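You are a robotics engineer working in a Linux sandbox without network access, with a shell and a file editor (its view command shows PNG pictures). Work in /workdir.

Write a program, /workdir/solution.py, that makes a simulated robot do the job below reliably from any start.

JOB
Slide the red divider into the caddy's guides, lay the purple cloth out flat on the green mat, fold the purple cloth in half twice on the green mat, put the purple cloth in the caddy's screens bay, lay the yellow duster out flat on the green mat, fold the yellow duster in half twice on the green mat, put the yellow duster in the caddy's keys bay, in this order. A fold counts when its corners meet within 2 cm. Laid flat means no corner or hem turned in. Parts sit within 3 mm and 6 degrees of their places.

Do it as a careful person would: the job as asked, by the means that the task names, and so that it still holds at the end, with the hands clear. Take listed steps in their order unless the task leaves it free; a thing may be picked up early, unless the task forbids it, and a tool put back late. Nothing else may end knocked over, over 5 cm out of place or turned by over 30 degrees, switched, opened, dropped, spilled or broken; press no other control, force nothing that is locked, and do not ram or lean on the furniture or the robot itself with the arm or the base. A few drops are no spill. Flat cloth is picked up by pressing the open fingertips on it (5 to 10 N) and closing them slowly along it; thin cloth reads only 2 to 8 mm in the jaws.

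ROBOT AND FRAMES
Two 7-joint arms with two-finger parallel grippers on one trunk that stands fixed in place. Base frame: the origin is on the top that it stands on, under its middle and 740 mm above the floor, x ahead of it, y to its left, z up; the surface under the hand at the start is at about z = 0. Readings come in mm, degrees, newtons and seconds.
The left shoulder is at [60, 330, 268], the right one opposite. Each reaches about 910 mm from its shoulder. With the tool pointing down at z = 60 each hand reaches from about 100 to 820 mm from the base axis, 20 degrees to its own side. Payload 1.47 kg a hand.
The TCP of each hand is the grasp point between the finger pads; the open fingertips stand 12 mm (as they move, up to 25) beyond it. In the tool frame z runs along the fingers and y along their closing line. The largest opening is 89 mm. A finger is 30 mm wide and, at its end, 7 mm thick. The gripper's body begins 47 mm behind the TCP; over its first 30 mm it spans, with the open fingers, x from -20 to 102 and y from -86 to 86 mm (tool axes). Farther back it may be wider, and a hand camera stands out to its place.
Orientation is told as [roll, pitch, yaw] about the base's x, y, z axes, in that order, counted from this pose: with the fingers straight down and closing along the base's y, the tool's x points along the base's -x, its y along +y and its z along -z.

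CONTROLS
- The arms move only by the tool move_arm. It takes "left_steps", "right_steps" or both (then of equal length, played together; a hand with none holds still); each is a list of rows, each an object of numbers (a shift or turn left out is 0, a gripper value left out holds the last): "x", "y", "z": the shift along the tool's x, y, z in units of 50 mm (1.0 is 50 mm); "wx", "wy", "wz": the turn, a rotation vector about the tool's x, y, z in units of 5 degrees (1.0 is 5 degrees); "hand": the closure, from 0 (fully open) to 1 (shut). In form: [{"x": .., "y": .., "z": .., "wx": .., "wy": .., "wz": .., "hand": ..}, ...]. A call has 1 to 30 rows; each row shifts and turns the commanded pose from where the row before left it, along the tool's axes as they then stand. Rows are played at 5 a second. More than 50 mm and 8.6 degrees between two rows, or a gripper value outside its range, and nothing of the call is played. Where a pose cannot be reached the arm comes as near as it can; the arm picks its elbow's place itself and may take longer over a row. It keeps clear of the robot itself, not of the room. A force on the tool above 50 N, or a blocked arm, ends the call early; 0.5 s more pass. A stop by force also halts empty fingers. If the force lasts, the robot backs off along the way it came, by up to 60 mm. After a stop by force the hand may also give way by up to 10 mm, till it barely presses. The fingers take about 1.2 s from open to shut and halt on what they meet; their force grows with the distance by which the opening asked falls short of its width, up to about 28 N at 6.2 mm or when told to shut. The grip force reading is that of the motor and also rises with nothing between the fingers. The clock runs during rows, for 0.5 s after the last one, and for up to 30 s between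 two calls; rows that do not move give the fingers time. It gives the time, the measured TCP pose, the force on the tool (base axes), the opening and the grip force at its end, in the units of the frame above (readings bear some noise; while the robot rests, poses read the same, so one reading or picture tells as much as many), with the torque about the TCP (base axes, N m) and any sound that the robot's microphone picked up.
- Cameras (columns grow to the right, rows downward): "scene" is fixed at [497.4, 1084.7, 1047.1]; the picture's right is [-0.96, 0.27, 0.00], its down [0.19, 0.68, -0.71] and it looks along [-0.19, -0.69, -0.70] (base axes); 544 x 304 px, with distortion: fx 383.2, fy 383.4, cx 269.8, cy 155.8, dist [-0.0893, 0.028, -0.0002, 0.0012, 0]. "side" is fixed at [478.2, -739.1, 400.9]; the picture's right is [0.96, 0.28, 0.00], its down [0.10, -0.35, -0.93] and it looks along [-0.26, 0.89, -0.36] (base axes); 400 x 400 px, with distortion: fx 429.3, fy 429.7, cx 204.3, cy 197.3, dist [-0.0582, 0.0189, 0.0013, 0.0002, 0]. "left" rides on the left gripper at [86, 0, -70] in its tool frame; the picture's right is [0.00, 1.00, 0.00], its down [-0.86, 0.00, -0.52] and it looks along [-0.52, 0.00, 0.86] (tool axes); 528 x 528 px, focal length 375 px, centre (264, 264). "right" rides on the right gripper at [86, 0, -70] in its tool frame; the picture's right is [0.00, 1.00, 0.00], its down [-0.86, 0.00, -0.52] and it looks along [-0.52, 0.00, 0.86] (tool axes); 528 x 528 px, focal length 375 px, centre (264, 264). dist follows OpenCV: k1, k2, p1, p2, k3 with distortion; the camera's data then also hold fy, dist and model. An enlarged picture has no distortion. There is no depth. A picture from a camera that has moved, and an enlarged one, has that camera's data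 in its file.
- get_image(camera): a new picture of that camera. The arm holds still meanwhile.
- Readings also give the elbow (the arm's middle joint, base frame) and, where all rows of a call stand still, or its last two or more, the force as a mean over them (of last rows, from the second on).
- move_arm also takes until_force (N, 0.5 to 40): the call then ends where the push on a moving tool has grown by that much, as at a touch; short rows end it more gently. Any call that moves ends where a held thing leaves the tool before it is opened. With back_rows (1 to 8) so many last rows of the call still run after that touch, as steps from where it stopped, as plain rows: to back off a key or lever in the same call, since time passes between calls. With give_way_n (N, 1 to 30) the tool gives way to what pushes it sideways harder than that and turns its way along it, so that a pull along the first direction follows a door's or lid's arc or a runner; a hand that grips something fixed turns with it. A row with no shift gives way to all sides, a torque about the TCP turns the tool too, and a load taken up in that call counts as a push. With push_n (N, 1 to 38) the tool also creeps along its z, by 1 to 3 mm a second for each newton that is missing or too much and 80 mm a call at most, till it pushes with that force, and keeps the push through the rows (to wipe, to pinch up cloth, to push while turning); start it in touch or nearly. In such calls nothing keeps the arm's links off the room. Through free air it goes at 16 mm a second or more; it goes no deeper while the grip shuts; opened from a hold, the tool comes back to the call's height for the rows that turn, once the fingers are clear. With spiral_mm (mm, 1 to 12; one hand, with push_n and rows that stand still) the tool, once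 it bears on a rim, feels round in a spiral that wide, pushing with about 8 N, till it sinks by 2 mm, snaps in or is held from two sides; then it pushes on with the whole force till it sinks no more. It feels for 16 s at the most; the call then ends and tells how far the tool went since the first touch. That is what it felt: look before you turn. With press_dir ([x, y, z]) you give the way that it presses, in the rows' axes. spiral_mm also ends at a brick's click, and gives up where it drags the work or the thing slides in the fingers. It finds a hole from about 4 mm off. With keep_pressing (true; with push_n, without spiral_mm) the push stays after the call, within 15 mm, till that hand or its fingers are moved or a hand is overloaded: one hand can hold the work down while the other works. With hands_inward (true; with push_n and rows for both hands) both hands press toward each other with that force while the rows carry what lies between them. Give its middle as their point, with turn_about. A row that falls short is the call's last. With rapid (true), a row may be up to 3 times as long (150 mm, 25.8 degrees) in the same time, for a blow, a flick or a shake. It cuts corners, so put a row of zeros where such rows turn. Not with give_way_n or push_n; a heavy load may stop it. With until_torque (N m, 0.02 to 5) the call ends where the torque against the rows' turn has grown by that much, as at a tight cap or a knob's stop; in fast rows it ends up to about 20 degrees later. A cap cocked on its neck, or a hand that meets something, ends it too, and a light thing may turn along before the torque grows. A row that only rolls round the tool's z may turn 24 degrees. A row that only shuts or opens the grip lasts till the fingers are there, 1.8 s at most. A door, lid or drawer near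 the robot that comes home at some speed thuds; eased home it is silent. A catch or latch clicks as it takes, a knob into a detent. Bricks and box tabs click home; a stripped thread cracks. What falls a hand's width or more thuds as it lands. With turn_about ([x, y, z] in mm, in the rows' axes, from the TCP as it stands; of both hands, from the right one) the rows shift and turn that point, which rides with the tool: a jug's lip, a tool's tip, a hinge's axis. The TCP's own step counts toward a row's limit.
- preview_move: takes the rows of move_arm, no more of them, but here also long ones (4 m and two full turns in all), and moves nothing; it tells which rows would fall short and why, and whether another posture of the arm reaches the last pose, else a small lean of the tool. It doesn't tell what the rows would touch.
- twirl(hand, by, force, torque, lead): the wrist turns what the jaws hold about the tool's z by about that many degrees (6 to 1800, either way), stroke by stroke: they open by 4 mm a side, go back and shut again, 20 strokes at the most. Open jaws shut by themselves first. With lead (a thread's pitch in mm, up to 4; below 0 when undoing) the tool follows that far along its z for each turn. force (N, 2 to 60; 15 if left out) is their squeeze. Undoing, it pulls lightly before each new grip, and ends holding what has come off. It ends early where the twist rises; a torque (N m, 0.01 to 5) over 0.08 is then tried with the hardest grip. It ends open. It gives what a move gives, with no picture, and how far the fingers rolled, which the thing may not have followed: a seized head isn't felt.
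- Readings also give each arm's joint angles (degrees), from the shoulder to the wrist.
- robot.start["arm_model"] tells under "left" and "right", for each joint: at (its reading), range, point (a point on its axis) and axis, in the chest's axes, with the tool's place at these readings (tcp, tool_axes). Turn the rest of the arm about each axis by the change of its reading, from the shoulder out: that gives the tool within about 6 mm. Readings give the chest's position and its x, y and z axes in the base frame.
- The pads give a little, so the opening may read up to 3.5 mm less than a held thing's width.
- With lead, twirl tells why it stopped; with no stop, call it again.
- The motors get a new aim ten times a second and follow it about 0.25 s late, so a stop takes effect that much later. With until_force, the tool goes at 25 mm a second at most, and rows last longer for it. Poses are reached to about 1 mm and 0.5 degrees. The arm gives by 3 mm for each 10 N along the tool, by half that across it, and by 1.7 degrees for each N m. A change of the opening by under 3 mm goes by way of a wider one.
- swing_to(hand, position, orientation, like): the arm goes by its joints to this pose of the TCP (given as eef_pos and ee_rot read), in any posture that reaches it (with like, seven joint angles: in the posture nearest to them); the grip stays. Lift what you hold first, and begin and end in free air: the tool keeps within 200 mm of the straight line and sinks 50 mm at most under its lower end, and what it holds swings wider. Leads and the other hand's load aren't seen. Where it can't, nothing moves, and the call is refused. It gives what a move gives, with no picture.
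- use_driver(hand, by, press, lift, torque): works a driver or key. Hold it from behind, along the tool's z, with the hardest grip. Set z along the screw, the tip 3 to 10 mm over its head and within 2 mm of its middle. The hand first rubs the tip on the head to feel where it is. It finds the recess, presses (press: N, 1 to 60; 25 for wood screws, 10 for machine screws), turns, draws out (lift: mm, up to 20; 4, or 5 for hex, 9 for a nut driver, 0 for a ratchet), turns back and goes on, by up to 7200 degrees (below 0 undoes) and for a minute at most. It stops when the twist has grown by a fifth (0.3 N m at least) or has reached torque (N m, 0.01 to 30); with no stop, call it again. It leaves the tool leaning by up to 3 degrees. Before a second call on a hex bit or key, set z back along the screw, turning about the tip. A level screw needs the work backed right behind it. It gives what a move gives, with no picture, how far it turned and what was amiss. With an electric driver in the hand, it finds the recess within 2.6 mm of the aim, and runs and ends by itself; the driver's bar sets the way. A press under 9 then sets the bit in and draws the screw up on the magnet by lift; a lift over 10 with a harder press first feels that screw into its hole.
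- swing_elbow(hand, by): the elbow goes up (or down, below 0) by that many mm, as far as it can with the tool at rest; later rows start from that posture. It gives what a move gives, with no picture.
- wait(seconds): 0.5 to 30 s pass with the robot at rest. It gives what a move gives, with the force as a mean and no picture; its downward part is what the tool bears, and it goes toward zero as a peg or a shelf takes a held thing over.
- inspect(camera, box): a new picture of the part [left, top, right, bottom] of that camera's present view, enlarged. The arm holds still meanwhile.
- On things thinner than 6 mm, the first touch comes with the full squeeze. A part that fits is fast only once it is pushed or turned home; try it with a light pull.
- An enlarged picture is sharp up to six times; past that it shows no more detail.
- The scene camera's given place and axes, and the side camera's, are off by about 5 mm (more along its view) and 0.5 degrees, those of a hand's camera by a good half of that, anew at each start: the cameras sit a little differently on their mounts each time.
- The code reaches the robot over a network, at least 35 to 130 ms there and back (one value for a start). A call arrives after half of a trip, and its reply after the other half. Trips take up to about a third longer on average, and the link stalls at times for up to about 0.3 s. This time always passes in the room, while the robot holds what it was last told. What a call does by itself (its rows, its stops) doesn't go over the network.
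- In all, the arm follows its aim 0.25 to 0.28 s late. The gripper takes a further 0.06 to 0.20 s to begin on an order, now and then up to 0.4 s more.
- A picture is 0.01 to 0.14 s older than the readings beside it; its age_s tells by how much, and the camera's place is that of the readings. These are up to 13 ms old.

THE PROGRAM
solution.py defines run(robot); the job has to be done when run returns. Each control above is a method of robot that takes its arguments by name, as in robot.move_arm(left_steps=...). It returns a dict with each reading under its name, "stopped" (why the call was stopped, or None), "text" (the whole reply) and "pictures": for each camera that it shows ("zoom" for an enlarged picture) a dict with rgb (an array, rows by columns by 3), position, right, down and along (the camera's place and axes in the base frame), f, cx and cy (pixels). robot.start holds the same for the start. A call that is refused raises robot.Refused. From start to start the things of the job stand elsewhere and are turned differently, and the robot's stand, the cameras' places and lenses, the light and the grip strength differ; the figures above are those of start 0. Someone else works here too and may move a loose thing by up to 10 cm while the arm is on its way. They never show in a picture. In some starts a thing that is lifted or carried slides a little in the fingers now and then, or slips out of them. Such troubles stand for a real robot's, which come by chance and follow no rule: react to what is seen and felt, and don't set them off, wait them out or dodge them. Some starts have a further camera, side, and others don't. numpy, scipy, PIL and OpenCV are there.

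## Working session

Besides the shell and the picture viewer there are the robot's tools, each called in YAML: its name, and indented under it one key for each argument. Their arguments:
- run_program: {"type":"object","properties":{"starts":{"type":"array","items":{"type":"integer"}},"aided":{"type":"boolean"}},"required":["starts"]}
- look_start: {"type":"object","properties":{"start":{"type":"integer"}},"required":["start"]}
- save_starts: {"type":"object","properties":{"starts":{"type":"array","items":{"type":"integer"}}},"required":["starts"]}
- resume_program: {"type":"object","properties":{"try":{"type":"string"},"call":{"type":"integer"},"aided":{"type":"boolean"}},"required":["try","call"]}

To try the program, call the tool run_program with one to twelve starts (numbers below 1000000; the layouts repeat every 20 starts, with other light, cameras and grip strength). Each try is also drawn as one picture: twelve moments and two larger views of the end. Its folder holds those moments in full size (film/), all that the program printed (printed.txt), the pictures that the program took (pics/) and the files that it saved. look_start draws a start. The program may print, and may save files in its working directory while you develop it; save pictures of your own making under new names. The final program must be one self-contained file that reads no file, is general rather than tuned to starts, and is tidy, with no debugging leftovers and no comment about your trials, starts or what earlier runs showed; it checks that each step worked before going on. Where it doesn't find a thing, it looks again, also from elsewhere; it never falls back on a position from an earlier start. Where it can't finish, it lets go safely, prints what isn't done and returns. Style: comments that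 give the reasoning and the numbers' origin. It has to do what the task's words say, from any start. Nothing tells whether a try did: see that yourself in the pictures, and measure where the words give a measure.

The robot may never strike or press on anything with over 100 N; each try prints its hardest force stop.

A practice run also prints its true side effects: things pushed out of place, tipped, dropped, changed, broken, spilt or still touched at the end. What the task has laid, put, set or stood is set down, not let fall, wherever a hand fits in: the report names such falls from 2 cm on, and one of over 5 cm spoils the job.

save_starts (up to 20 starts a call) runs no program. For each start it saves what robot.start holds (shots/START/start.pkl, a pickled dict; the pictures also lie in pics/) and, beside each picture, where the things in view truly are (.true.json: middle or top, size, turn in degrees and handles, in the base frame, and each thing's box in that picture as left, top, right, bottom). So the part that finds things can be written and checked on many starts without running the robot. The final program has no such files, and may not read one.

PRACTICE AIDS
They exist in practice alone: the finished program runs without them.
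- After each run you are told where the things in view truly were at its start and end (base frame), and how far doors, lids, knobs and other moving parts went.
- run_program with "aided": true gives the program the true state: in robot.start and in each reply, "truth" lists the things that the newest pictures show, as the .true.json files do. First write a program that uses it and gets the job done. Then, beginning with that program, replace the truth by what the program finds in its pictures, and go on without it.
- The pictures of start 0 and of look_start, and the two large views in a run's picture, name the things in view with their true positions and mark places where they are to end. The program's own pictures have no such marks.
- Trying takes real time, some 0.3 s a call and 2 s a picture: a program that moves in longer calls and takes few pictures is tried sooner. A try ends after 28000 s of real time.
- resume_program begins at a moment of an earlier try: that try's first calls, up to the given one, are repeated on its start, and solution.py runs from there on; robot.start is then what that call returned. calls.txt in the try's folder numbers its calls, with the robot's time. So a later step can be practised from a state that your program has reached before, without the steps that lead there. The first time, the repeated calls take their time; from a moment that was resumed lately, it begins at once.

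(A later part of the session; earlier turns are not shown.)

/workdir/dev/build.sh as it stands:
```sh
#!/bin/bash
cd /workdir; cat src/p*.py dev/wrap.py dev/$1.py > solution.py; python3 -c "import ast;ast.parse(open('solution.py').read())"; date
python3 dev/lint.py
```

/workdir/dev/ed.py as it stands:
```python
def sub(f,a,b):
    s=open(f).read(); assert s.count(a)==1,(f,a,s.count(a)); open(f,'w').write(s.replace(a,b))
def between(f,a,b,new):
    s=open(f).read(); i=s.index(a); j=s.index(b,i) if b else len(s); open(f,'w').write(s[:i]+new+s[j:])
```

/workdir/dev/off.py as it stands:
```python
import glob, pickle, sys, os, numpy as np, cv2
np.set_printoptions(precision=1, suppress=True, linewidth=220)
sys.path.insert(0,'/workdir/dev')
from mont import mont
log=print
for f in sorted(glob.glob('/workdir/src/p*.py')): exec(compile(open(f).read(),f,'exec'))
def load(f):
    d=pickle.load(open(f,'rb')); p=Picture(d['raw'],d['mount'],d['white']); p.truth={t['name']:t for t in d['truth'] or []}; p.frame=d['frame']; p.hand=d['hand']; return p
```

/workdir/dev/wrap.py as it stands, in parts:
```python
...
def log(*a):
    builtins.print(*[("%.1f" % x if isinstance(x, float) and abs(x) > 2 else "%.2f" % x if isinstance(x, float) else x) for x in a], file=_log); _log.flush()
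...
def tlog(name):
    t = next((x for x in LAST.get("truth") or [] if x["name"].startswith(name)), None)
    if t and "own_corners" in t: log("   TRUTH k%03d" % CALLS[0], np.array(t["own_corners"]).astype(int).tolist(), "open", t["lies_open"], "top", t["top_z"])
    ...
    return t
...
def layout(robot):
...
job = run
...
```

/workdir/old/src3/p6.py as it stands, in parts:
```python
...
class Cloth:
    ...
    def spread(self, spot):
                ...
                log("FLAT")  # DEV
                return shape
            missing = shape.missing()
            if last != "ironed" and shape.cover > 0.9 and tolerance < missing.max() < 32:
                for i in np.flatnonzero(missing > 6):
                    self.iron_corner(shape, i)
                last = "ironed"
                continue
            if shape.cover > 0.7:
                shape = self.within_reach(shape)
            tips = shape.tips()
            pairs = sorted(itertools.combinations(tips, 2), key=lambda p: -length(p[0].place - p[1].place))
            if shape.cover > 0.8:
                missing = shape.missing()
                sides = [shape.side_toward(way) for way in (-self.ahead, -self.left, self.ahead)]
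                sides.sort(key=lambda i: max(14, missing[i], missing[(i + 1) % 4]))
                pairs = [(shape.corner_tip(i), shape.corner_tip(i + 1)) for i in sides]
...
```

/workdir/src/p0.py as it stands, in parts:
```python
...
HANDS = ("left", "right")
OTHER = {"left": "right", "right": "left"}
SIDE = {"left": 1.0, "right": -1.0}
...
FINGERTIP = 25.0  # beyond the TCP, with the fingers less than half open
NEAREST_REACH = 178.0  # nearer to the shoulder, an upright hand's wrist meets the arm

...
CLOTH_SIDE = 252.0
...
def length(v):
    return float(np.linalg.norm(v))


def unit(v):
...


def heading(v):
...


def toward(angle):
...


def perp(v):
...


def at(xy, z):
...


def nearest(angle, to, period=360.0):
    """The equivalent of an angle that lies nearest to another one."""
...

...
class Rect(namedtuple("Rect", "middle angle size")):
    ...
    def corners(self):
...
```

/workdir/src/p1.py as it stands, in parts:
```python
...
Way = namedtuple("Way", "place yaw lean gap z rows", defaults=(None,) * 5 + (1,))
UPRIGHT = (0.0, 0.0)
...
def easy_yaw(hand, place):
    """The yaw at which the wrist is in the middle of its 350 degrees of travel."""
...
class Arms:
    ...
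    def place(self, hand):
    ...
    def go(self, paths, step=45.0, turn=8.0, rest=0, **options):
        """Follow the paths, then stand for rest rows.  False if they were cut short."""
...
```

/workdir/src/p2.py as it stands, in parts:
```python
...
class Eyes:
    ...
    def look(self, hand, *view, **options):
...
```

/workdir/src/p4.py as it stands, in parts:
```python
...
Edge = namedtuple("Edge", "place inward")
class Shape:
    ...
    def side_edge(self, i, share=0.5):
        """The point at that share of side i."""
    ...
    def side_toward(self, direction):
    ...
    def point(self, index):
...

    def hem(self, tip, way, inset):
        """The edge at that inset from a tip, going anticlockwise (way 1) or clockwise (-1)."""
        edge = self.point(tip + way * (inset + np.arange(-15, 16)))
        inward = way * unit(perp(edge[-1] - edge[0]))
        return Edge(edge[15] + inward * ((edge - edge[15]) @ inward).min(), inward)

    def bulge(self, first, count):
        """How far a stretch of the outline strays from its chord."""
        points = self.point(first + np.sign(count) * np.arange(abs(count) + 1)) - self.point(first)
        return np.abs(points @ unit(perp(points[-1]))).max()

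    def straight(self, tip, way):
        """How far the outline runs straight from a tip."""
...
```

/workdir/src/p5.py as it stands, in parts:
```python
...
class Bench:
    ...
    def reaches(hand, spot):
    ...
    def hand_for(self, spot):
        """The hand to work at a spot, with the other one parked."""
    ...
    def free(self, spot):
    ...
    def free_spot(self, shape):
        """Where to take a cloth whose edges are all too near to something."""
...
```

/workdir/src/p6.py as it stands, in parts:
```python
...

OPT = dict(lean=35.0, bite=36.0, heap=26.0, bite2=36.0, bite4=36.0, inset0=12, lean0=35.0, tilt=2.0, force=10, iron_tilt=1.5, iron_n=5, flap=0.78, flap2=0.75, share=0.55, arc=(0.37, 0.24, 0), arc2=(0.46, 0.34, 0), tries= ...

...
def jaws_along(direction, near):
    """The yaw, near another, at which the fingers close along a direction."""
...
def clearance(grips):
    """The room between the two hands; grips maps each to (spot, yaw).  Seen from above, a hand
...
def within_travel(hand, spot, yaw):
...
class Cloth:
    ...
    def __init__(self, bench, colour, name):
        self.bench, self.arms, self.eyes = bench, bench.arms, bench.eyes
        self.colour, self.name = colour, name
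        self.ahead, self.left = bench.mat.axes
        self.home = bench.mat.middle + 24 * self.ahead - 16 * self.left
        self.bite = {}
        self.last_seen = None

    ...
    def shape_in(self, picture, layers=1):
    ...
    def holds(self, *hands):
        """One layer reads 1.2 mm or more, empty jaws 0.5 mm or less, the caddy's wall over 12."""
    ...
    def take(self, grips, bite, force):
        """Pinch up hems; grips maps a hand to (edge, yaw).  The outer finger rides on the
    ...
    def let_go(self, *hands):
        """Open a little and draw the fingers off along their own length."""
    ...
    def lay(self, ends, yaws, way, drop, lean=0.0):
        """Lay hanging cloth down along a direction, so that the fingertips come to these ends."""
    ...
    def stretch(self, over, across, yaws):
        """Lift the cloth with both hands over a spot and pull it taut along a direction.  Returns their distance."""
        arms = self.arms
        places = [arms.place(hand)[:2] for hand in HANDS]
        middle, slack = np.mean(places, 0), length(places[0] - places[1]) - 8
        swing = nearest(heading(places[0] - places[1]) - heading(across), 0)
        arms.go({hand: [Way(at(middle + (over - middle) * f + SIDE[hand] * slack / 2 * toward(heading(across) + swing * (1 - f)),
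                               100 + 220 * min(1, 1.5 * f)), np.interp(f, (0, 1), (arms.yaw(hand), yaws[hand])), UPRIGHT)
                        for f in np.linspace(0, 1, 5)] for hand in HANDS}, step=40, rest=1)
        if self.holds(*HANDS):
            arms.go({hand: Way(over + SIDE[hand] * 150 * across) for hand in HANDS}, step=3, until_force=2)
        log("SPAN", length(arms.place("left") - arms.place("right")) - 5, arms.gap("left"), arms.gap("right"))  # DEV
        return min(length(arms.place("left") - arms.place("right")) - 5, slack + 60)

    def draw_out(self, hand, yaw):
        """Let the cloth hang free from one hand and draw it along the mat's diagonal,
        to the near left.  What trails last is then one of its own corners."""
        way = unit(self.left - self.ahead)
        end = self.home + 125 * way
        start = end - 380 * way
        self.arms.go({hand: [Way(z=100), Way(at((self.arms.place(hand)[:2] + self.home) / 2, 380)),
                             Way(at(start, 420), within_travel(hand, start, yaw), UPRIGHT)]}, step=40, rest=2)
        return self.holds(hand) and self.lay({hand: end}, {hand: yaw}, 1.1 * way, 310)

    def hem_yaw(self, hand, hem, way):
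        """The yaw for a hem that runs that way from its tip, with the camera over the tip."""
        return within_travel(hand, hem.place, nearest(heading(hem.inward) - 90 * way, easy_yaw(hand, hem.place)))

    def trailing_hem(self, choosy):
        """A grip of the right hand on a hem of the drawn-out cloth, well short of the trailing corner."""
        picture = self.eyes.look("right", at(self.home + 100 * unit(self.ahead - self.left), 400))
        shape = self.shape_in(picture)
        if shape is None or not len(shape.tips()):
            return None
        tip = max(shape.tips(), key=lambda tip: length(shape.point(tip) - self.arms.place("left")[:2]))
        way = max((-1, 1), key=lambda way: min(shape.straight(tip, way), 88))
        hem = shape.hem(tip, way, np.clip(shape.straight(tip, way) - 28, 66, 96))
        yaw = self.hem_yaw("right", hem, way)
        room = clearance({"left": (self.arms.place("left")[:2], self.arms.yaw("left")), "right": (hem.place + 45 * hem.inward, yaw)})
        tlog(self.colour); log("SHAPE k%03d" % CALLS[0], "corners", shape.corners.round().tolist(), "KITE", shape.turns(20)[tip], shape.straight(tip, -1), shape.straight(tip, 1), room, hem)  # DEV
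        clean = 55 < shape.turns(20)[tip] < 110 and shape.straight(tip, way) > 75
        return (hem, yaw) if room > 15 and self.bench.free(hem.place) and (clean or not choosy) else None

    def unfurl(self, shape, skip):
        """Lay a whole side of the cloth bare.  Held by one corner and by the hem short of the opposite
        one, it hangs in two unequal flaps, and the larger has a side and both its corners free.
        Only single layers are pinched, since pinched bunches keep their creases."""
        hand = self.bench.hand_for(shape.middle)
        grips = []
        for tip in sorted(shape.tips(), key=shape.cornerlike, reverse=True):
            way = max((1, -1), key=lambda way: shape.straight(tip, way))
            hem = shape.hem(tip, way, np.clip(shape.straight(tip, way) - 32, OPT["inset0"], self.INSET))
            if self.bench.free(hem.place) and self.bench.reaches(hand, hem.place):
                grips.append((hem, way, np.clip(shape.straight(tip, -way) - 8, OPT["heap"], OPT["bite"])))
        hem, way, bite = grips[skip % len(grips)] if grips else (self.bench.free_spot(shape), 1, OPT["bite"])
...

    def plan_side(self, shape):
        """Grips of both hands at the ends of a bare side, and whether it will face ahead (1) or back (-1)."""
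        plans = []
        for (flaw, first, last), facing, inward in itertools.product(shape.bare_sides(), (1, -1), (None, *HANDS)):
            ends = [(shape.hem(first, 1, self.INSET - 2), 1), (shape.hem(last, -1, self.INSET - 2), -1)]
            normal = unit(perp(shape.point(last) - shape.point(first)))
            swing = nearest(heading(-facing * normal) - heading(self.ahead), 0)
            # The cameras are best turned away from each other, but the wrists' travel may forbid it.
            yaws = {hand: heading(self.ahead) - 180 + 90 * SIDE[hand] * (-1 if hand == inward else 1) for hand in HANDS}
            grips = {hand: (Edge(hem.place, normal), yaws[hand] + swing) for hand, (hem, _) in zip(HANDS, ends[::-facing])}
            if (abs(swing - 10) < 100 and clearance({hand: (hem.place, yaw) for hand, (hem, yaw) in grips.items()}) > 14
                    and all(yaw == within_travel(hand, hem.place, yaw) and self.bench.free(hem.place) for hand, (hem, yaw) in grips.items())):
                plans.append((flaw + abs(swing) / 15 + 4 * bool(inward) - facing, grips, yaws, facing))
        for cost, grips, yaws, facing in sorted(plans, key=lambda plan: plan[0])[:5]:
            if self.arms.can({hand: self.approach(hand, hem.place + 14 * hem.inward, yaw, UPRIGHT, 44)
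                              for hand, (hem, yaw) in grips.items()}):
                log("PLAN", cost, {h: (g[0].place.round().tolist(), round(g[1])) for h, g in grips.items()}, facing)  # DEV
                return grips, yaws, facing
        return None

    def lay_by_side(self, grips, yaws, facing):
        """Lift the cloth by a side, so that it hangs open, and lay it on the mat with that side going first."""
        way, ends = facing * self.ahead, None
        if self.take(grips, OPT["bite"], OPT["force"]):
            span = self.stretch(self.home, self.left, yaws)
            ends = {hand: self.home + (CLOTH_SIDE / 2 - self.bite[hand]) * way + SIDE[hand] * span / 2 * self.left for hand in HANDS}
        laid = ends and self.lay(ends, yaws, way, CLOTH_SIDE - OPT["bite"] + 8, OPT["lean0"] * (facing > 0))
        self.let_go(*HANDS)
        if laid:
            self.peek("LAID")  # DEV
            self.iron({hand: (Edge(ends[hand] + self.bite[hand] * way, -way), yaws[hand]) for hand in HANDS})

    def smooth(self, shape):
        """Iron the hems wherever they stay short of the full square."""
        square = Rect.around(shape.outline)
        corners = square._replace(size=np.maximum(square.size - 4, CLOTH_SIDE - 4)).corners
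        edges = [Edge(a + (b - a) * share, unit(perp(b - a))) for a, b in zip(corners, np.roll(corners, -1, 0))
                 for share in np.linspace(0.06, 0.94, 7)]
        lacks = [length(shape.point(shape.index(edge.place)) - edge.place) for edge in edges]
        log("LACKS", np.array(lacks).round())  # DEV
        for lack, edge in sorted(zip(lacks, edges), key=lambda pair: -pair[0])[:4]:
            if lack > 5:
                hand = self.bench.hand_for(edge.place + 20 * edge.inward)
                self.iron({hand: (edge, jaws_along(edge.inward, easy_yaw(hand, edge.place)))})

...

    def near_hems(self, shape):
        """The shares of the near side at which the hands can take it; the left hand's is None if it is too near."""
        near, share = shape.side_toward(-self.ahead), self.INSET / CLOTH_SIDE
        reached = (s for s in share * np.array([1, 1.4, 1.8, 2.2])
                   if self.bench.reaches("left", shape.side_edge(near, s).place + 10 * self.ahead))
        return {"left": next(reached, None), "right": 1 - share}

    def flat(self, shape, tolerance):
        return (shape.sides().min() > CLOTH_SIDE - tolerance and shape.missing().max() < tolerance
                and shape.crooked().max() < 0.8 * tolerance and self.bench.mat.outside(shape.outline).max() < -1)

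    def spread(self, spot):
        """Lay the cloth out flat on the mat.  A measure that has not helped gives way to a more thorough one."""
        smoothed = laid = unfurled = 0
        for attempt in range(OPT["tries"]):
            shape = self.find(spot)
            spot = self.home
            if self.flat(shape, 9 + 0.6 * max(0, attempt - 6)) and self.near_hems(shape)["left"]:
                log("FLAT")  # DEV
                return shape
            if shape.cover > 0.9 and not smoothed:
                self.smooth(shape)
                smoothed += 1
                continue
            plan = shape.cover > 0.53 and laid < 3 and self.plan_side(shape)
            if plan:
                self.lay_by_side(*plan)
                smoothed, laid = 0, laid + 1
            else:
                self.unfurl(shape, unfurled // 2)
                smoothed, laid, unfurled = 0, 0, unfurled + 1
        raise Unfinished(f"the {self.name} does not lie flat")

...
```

```bash
cd /workdir && python3 - <<'E'
exec(open('dev/ed.py').read())
f='src/p6.py'
sub(f,'bench.mat.middle + 24 * self.ahead - 16 * self.left','bench.mat.middle + 31 * self.ahead - 24 * self.left')
sub(f,"SIDE[hand] * 150 * across","SIDE[hand] * 170 * across")
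sub(f,'''        return min(length(arms.place("left") - arms.place("right")) - 5, slack + 60)''','''        return min(length(arms.place("left") - arms.place("right")) - 5, 310)''')
between(f,'    def draw_out(','    def plan_side(','''    def draw_out(self, hand, yaw):
        """Let the cloth hang free from one hand and draw it across the mat, to the near left."""
        way = toward(heading(self.left) + 35)
        end = self.home + 25 * self.left + 150 * way
        start = end - 380 * way
        self.arms.go({hand: [Way(z=100), Way(at((self.arms.place(hand)[:2] + self.home) / 2, 380)),
                             Way(at(start, 420), within_travel(hand, start, yaw), UPRIGHT)]}, step=35, rest=4)
        return self.holds(hand) and self.lay({hand: end}, {hand: yaw}, 1.1 * way, 310)

    def corner_grip(self, hand, shape, tip, liking):
        """The grip (hem, yaw) at a tip whose yaw is nearest to the hand's liking, or None."""
        grips = []
        for way, flip in itertools.product((1, -1), (-90, 90)):
            hem = shape.hem(tip, way, OPT["inset0"])
            wanted = nearest(heading(hem.inward) + flip, easy_yaw(hand, hem.place))
            yaw = within_travel(hand, hem.place, wanted)
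            hands = {hand: (hem.place + 45 * hem.inward, yaw), None: (self.arms.place(OTHER[hand])[:2], self.arms.yaw(OTHER[hand]))}
            if clearance(hands) > 15 and self.bench.free(hem.place) and self.bench.reaches(hand, hem.place):
                grips.append((abs(yaw - liking) / 6 + abs(yaw - wanted) - min(shape.straight(tip, way), 48), hem, yaw, way))
        return min(grips, key=lambda grip: grip[0])[1:] if grips else None

    def take_trailing(self, spot, way, liking):
        """While the left hand holds on, the right one takes the tip that lies farthest that way."""
        shape = self.shape_in(self.eyes.look("right", at(spot, 400)))
        if shape is None:
            return False
        tlog(self.colour); log("SHAPE k%03d" % CALLS[0], "corners", shape.corners.round().tolist())  # DEV
        tips = sorted(shape.tips(), key=lambda tip: -shape.point(tip) @ way)[:2]
        grip = next(filter(None, (self.corner_grip("right", shape, tip, liking) for tip in tips)), None)
        log("TRAIL", grip)  # DEV
        return grip and self.take({"right": grip[:2]}, OPT["bite1"], OPT["force"])

    def unfurl(self, shape, skip):
        """Open the cloth.  When it is drawn along by one corner, the opposite one trails last; drawn
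        by these two, a third one does.  Held by the first and the third, it hangs open."""
        arms = self.arms
        hand = self.bench.hand_for(shape.middle)
        tips = sorted(shape.tips(), key=shape.cornerlike, reverse=True)
        grips = [(*grip, tip) for tip in tips for grip in [self.corner_grip(hand, shape, tip, easy_yaw(hand, shape.middle))] if grip]
        if grips:
            hem, yaw, way, tip = grips[skip % len(grips)]
            # The bite ends where the corner comes out of the heap: a pinched bunch keeps its creases.
            bite = np.clip(shape.straight(tip, -way) - 8, OPT["heap"], OPT["bite"])
        else:
            hem, bite = self.bench.free_spot(shape), OPT["bite"]
            yaw = jaws_along(hem.inward, easy_yaw(hand, hem.place))
        log("DRAG", hem, yaw, bite)  # DEV
        back = heading(self.ahead) - 180  # the yaw with the camera ahead
        yaws = {"left": back + 80, "right": back - 45}
        held = (self.take({hand: (hem, yaw)}, bite, OPT["force"]) and self.draw_out(hand, yaws[hand]) and hand == "left"
                and self.take_trailing(self.home + 70 * unit(self.ahead - self.left), 0.7 * self.ahead - self.left, back - 45))
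        if held:
            span = self.stretch(self.home, self.left, yaws)
            end = self.home + 125 * self.ahead + 15 * self.left
            held = self.lay({h: end + SIDE[h] * span / 2 * self.left for h in HANDS}, yaws, OPT["slide"] * self.ahead, 185)
        if held:
            self.let_go("right")
            held = self.take_trailing(self.home - 25 * self.ahead - 15 * self.left, -self.ahead, back - 45)
        if held:
            yaws["right"] = min(arms.yaw("right") + 45, back)
            span = self.stretch(self.home, self.left, yaws)
            end = self.home - 96 * self.ahead - 14 * self.left
            self.lay({h: end + SIDE[h] * min(span, 230) / 2 * self.left for h in HANDS}, yaws, -self.ahead, 235)
        self.let_go(*HANDS)

''')
between(f,'        way, ends = facing * self.ahead, None','    def smooth(','''        if self.take(grips, OPT["bite"], OPT["force"]):
            span = self.stretch(self.home, self.left, yaws)
            self.lay({hand: self.home + (CLOTH_SIDE / 2 - OPT["beyond"] * self.bite[hand]) * facing * self.ahead + SIDE[hand] * span / 2 * self.left
                      for hand in HANDS}, yaws, facing * self.ahead, CLOTH_SIDE - OPT["bite"] + 8, OPT["lean0"] * (facing > 0))
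        self.let_go(*HANDS)

''')
sub(f,'shape.cover > 0.9 and not smoothed','shape.cover > 0.9 and laid and not smoothed')
sub(f,'shape.cover > 0.53','shape.cover > 0.7')
sub(f,'lean0=35.0','lean0=0.0, beyond=0.9, slide=1.3, bite1=36.0')
between(f,'    def near_hems','    def flat(','''    def near_hems(self, shape):
        """The shares of the near side at which the hands can take it; the left hand's is None if it is too near."""
        near, share = shape.side_toward(-self.ahead), self.INSET / CLOTH_SIDE
        reached = (s for s in share * np.linspace(1, 2.6, 9)
                   if self.bench.reaches("left", shape.side_edge(near, s).place + 14 * self.ahead))
        return {"left": next(reached, None), "right": 1 - share}

''')
sub('src/p0.py','NEAREST_REACH = 178.0  # nearer to the shoulder, an upright hand\'s wrist meets the arm','NEAREST_REACH = 198.0  # nearer to the shoulder, an upright hand meets its own arm')
between('src/p4.py','    def hem(','    def bulge(','''    def hem(self, tip, way, inset):
        """The edge at that inset from a tip, going anticlockwise (way 1) or clockwise (-1)."""
        edge = self.point(tip + way * np.arange(6, 38))
        inward, middle = way * unit(perp(edge[-1] - edge[0])), self.point(tip + way * inset)
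        return Edge(middle + inward * ((edge - middle) @ inward).min(), inward)

''')
E
cat > dev/d5.py <<'E'
def dev_run(robot):
    n = layout(robot)
    o = dict(lean0=(0., -12.)[n % 2], share=(0.5, 0.6, 0.68)[n % 3])
    OPT.update(o, tries=6); log("OPT", *o.values())
    job(robot)
E
dev/build.sh d5
```

```text
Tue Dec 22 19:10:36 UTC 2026
attr? from_matrix 463
attr? from_matrix 181
unused ['truth', 'lies_at']
opt set()
```

run_program:
  starts: [21,22,23,24,25]
  aided: true

```text
start 21: the program ran to its end; ended at 574 s after 249 calls; force stops 2, the hardest at 56 N; side effects: none; picture: runs/034_start21/film.png
truly, at the start (base frame, mm): red divider middle [203.0, -25.0, 34.0], turned -8.0 degrees; purple cloth middle [248.0, 497.0, 20.0], its own corners [[263.0, 506.0, 1.0], [242.0, 410.0, 1.0], [242.0, 420.0, 2.0], [193.0, 580.0, 1.0]], 21% lying open; green mat top [320.0, 190.0, 2.0], turned 90.0 degrees; caddy's screens bay top [240.0, -165.0, 4.0], turned -90.0 degrees; yellow duster middle [456.0, 494.0, 20.0], its own corners [[497.0, 484.0, 1.0], [463.0, 382.0, 1.0], [393.0, 466.0, 38.0], [493.0, 584.0, 1.0]], 28% lying open; caddy's keys bay top [420.0, -165.0, 4.0], turned -90.0 degrees; cleaning caddy middle [330.0, -165.0, 23.0], turned -90.0 degrees; divider stand middle [203.0, -25.0, 11.0], turned -8.0 degrees
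truly, at the end (base frame, mm): red divider middle [329.0, -166.0, 33.0], turned 90.0 degrees; purple cloth middle [310.0, 96.0, 8.0], its own corners [[262.0, 260.0, 9.0], [251.0, 53.0, 18.0], [446.0, -19.0, 1.0], [241.0, 43.0, 23.0]], 39% lying open; green mat top [320.0, 190.0, 2.0], turned 90.0 degrees; caddy's screens bay top [239.0, -165.0, 4.0], turned -90.0 degrees; yellow duster middle [456.0, 494.0, 20.0], its own corners [[497.0, 484.0, 1.0], [463.0, 382.0, 1.0], [393.0, 466.0, 38.0], [493.0, 584.0, 1.0]], 28% lying open; caddy's keys bay top [419.0, -165.0, 4.0], turned -90.0 degrees; cleaning caddy middle [329.0, -165.0, 23.0], turned -90.0 degrees; divider stand middle [203.0, -25.0, 11.0], turned -8.0 degrees; lead plug middle [260.0, -408.0, 7.0], turned 0.0 degrees; lead plug middle [296.0, -428.0, 7.0], turned 0.0 degrees; lead plug middle [188.0, -398.0, 7.0], turned 0.0 degrees; lead plug middle [224.0, -448.0, 7.0], turned 0.0 degrees

start 22: the program ran to its end; ended at 552 s after 244 calls; force stops 2, the hardest at 62 N; side effects: none; picture: runs/034_start22/film.png
truly, at the start (base frame, mm): red divider middle [270.0, -32.0, 34.0], turned -4.0 degrees; purple cloth middle [248.0, 497.0, 20.0], its own corners [[263.0, 506.0, 1.0], [242.0, 410.0, 1.0], [242.0, 420.0, 2.0], [193.0, 580.0, 1.0]], 21% lying open; green mat top [320.0, 190.0, 2.0], turned 90.0 degrees; caddy's screens bay top [240.0, -165.0, 4.0], turned -90.0 degrees; yellow duster middle [456.0, 494.0, 20.0], its own corners [[497.0, 484.0, 1.0], [463.0, 382.0, 1.0], [393.0, 466.0, 38.0], [493.0, 584.0, 1.0]], 28% lying open; caddy's keys bay top [420.0, -165.0, 4.0], turned -90.0 degrees; divider stand middle [270.0, -32.0, 11.0], turned -4.0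 degrees; cleaning caddy middle [330.0, -165.0, 23.0], turned -90.0 degrees
truly, at the end (base frame, mm): red divider middle [330.0, -164.0, 33.0], turned 90.0 degrees; purple cloth middle [319.0, 99.0, 7.0], its own corners [[257.0, 264.0, 7.0], [273.0, 28.0, 21.0], [476.0, 17.0, 1.0], [240.0, 37.0, 6.0]], 44% lying open; green mat top [320.0, 190.0, 2.0], turned 90.0 degrees; caddy's screens bay top [240.0, -165.0, 4.0], turned -90.0 degrees; yellow duster middle [456.0, 494.0, 20.0], its own corners [[497.0, 484.0, 1.0], [463.0, 382.0, 1.0], [393.0, 466.0, 38.0], [493.0, 584.0, 1.0]], 28% lying open; caddy's keys bay top [420.0, -165.0, 4.0], turned -90.0 degrees; cleaning caddy middle [330.0, -165.0, 23.0], turned -90.0 degrees; divider stand middle [270.0, -34.0, 11.0], turned -4.0 degrees; lead plug middle [260.0, -408.0, 7.0], turned 0.0 degrees; lead plug middle [296.0, -428.0, 7.0], turned 0.0 degrees; lead plug middle [188.0, -398.0, 7.0], turned 0.0 degrees; lead plug middle [224.0, -448.0, 7.0], turned 0.0 degrees; lead plug middle [152.0, -458.0, 7.0], turned 0.0 degrees

start 23: the program ran to its end; ended at 549 s after 236 calls; force stops 0; side effects: none; picture: runs/034_start23/film.png
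truly, at the start (base frame, mm): red divider middle [307.0, -29.0, 34.0], turned 1.0 degrees; purple cloth middle [248.0, 497.0, 20.0], its own corners [[263.0, 506.0, 1.0], [242.0, 410.0, 1.0], [242.0, 420.0, 2.0], [193.0, 580.0, 1.0]], 21% lying open; green mat top [320.0, 190.0, 2.0], turned 90.0 degrees; caddy's screens bay top [240.0, -165.0, 4.0], turned -90.0 degrees; yellow duster middle [456.0, 494.0, 20.0], its own corners [[497.0, 484.0, 1.0], [463.0, 382.0, 1.0], [393.0, 466.0, 38.0], [493.0, 584.0, 1.0]], 28% lying open; caddy's keys bay top [420.0, -165.0, 4.0], turned -90.0 degrees; divider stand middle [307.0, -29.0, 11.0], turned 1.0 degrees; cleaning caddy middle [330.0, -165.0, 23.0], turned -90.0 degrees
truly, at the end (base frame, mm): red divider middle [330.0, -165.0, 33.0], turned 90.0 degrees; purple cloth middle [443.0, 195.0, 8.0], its own corners [[400.0, 177.0, 17.0], [494.0, 341.0, 2.0], [312.0, 200.0, 11.0], [462.0, 25.0, 3.0]], 55% lying open; green mat top [320.0, 190.0, 2.0], turned 90.0 degrees; caddy's screens bay top [240.0, -165.0, 4.0], turned -90.0 degrees; yellow duster middle [456.0, 494.0, 20.0], its own corners [[497.0, 484.0, 1.0], [463.0, 382.0, 1.0], [393.0, 466.0, 38.0], [493.0, 584.0, 1.0]], 28% lying open; caddy's keys bay top [420.0, -165.0, 4.0], turned -90.0 degrees; cleaning caddy middle [330.0, -165.0, 23.0], turned -90.0 degrees; divider stand middle [307.0, -29.0, 11.0], turned 1.0 degrees; lead plug middle [260.0, -408.0, 7.0], turned 0.0 degrees; lead plug middle [296.0, -428.0, 7.0], turned 0.0 degrees; lead plug middle [188.0, -398.0, 7.0], turned 0.0 degrees; lead plug middle [224.0, -448.0, 7.0], turned 0.0 degrees

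start 24: the program ran to its end; ended at 512 s after 225 calls; force stops 0; side effects: none; picture: runs/034_start24/film.png
truly, at the start (base frame, mm): red divider middle [227.0, -31.0, 34.0], turned 3.0 degrees; purple cloth middle [248.0, 497.0, 20.0], its own corners [[263.0, 506.0, 1.0], [242.0, 410.0, 1.0], [242.0, 420.0, 2.0], [193.0, 580.0, 1.0]], 21% lying open; green mat top [320.0, 190.0, 2.0], turned 90.0 degrees; caddy's screens bay top [240.0, -165.0, 4.0], turned -90.0 degrees; yellow duster middle [456.0, 494.0, 20.0], its own corners [[497.0, 484.0, 1.0], [463.0, 382.0, 1.0], [393.0, 466.0, 38.0], [493.0, 584.0, 1.0]], 28% lying open; caddy's keys bay top [420.0, -165.0, 4.0], turned -90.0 degrees; divider stand middle [227.0, -31.0, 11.0], turned 3.0 degrees; cleaning caddy middle [330.0, -165.0, 23.0], turned -90.0 degrees
truly, at the end (base frame, mm): red divider middle [331.0, -165.0, 33.0], turned 90.0 degrees; purple cloth middle [349.0, 158.0, 5.0], its own corners [[457.0, 290.0, 3.0], [232.0, 262.0, 3.0], [232.0, 29.0, 9.0], [467.0, 52.0, 25.0]], 89% lying open; green mat top [320.0, 190.0, 2.0], turned 90.0 degrees; caddy's screens bay top [240.0, -165.0, 4.0], turned -90.0 degrees; yellow duster middle [456.0, 494.0, 20.0], its own corners [[497.0, 484.0, 1.0], [463.0, 382.0, 1.0], [393.0, 466.0, 38.0], [493.0, 584.0, 1.0]], 28% lying open; caddy's keys bay top [420.0, -165.0, 4.0], turned -90.0 degrees; cleaning caddy middle [330.0, -165.0, 23.0], turned -90.0 degrees; divider stand middle [227.0, -31.0, 11.0], turned 3.0 degrees; lead plug middle [260.0, -408.0, 7.0], turned 0.0 degrees; lead plug middle [296.0, -428.0, 7.0], turned 0.0 degrees; lead plug middle [188.0, -398.0, 7.0], turned 0.0 degrees; lead plug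 middle [224.0, -448.0, 7.0], turned 0.0 degrees

start 25: the program ran to its end; ended at 451 s after 235 calls; force stops 0; side effects: none; picture: runs/034_start25/film.png
truly, at the start (base frame, mm): red divider middle [286.0, -30.0, 34.0], turned -1.0 degrees; purple cloth middle [249.0, 497.0, 20.0], its own corners [[263.0, 506.0, 1.0], [242.0, 410.0, 1.0], [243.0, 420.0, 2.0], [193.0, 580.0, 1.0]], 21% lying open; green mat top [320.0, 190.0, 2.0], turned 90.0 degrees; caddy's screens bay top [240.0, -165.0, 4.0], turned -90.0 degrees; yellow duster middle [456.0, 494.0, 20.0], its own corners [[497.0, 484.0, 1.0], [463.0, 382.0, 1.0], [393.0, 466.0, 38.0], [493.0, 584.0, 1.0]], 28% lying open; caddy's keys bay top [420.0, -165.0, 4.0], turned -90.0 degrees; divider stand middle [286.0, -30.0, 11.0], turned -1.0 degrees; cleaning caddy middle [330.0, -165.0, 23.0], turned -90.0 degrees
truly, at the end (base frame, mm): red divider middle [330.0, -165.0, 33.0], turned 90.0 degrees; purple cloth middle [345.0, 26.0, 19.0], its own corners [[289.0, -73.0, 68.0], [383.0, 68.0, 3.0], [422.0, 171.0, 27.0], [264.0, -14.0, 8.0]], 42% lying open; green mat top [320.0, 190.0, 2.0], turned 90.0 degrees; caddy's screens bay top [240.0, -165.0, 4.0], turned -90.0 degrees; yellow duster middle [456.0, 494.0, 20.0], its own corners [[497.0, 484.0, 1.0], [463.0, 382.0, 1.0], [393.0, 466.0, 38.0], [493.0, 584.0, 1.0]], 28% lying open; caddy's keys bay top [420.0, -165.0, 4.0], turned -90.0 degrees; cleaning caddy middle [330.0, -165.0, 23.0], turned -90.0 degrees; divider stand middle [286.0, -31.0, 11.0], turned -2.0 degrees; lead plug middle [260.0, -408.0, 7.0], turned 0.0 degrees; lead plug middle [296.0, -428.0, 7.0], turned 0.0 degrees; lead plug middle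 [188.0, -398.0, 7.0], turned 0.0 degrees; lead plug middle [224.0, -448.0, 7.0], turned 0.0 degrees
```

```bash
cd /workdir; python3 dev/sum.py 034 | cut -c1-250; grep -h "preview" runs/034_*/log.txt | cut -c1-140 | head -3; PACK=1 python3 dev/stages.py 0.5 10 runs/034_start21:1:21 runs/034_start22:1:21 runs/034_start23:1:21 runs/034_start24:1:21 runs/034_start25:1:21
```

```text
21 0.00 0.60 C s p | D S311 S165 D S261 !#119 S142 !#121 D S277 !#154 S182 D S335 S202 D S182 D S334 S180 (the purple cloth does not lie flat) T1126
22 -12.0 0.50 C s p p | D S326 S173 D S325 S191 D S197 D S169 !#178 S140 !#180 D S251 D S289 S203 (the purple cloth does not lie flat) T1092
23 0.00 0.60 C s p | D S310 D S335 S193 D S258 D S307 D S303 S172 D S315 (the purple cloth does not lie flat) T940
24 -12.0 0.68 C s p | D S297 S150 D S335 S199 D S234 D S272 S188 D S280 S208 S208 (the purple cloth does not lie flat) T933
25 -12.0 0.68 C f0.36 s p | D S312 S149 (the purple cloth is not to be seen) T379
```

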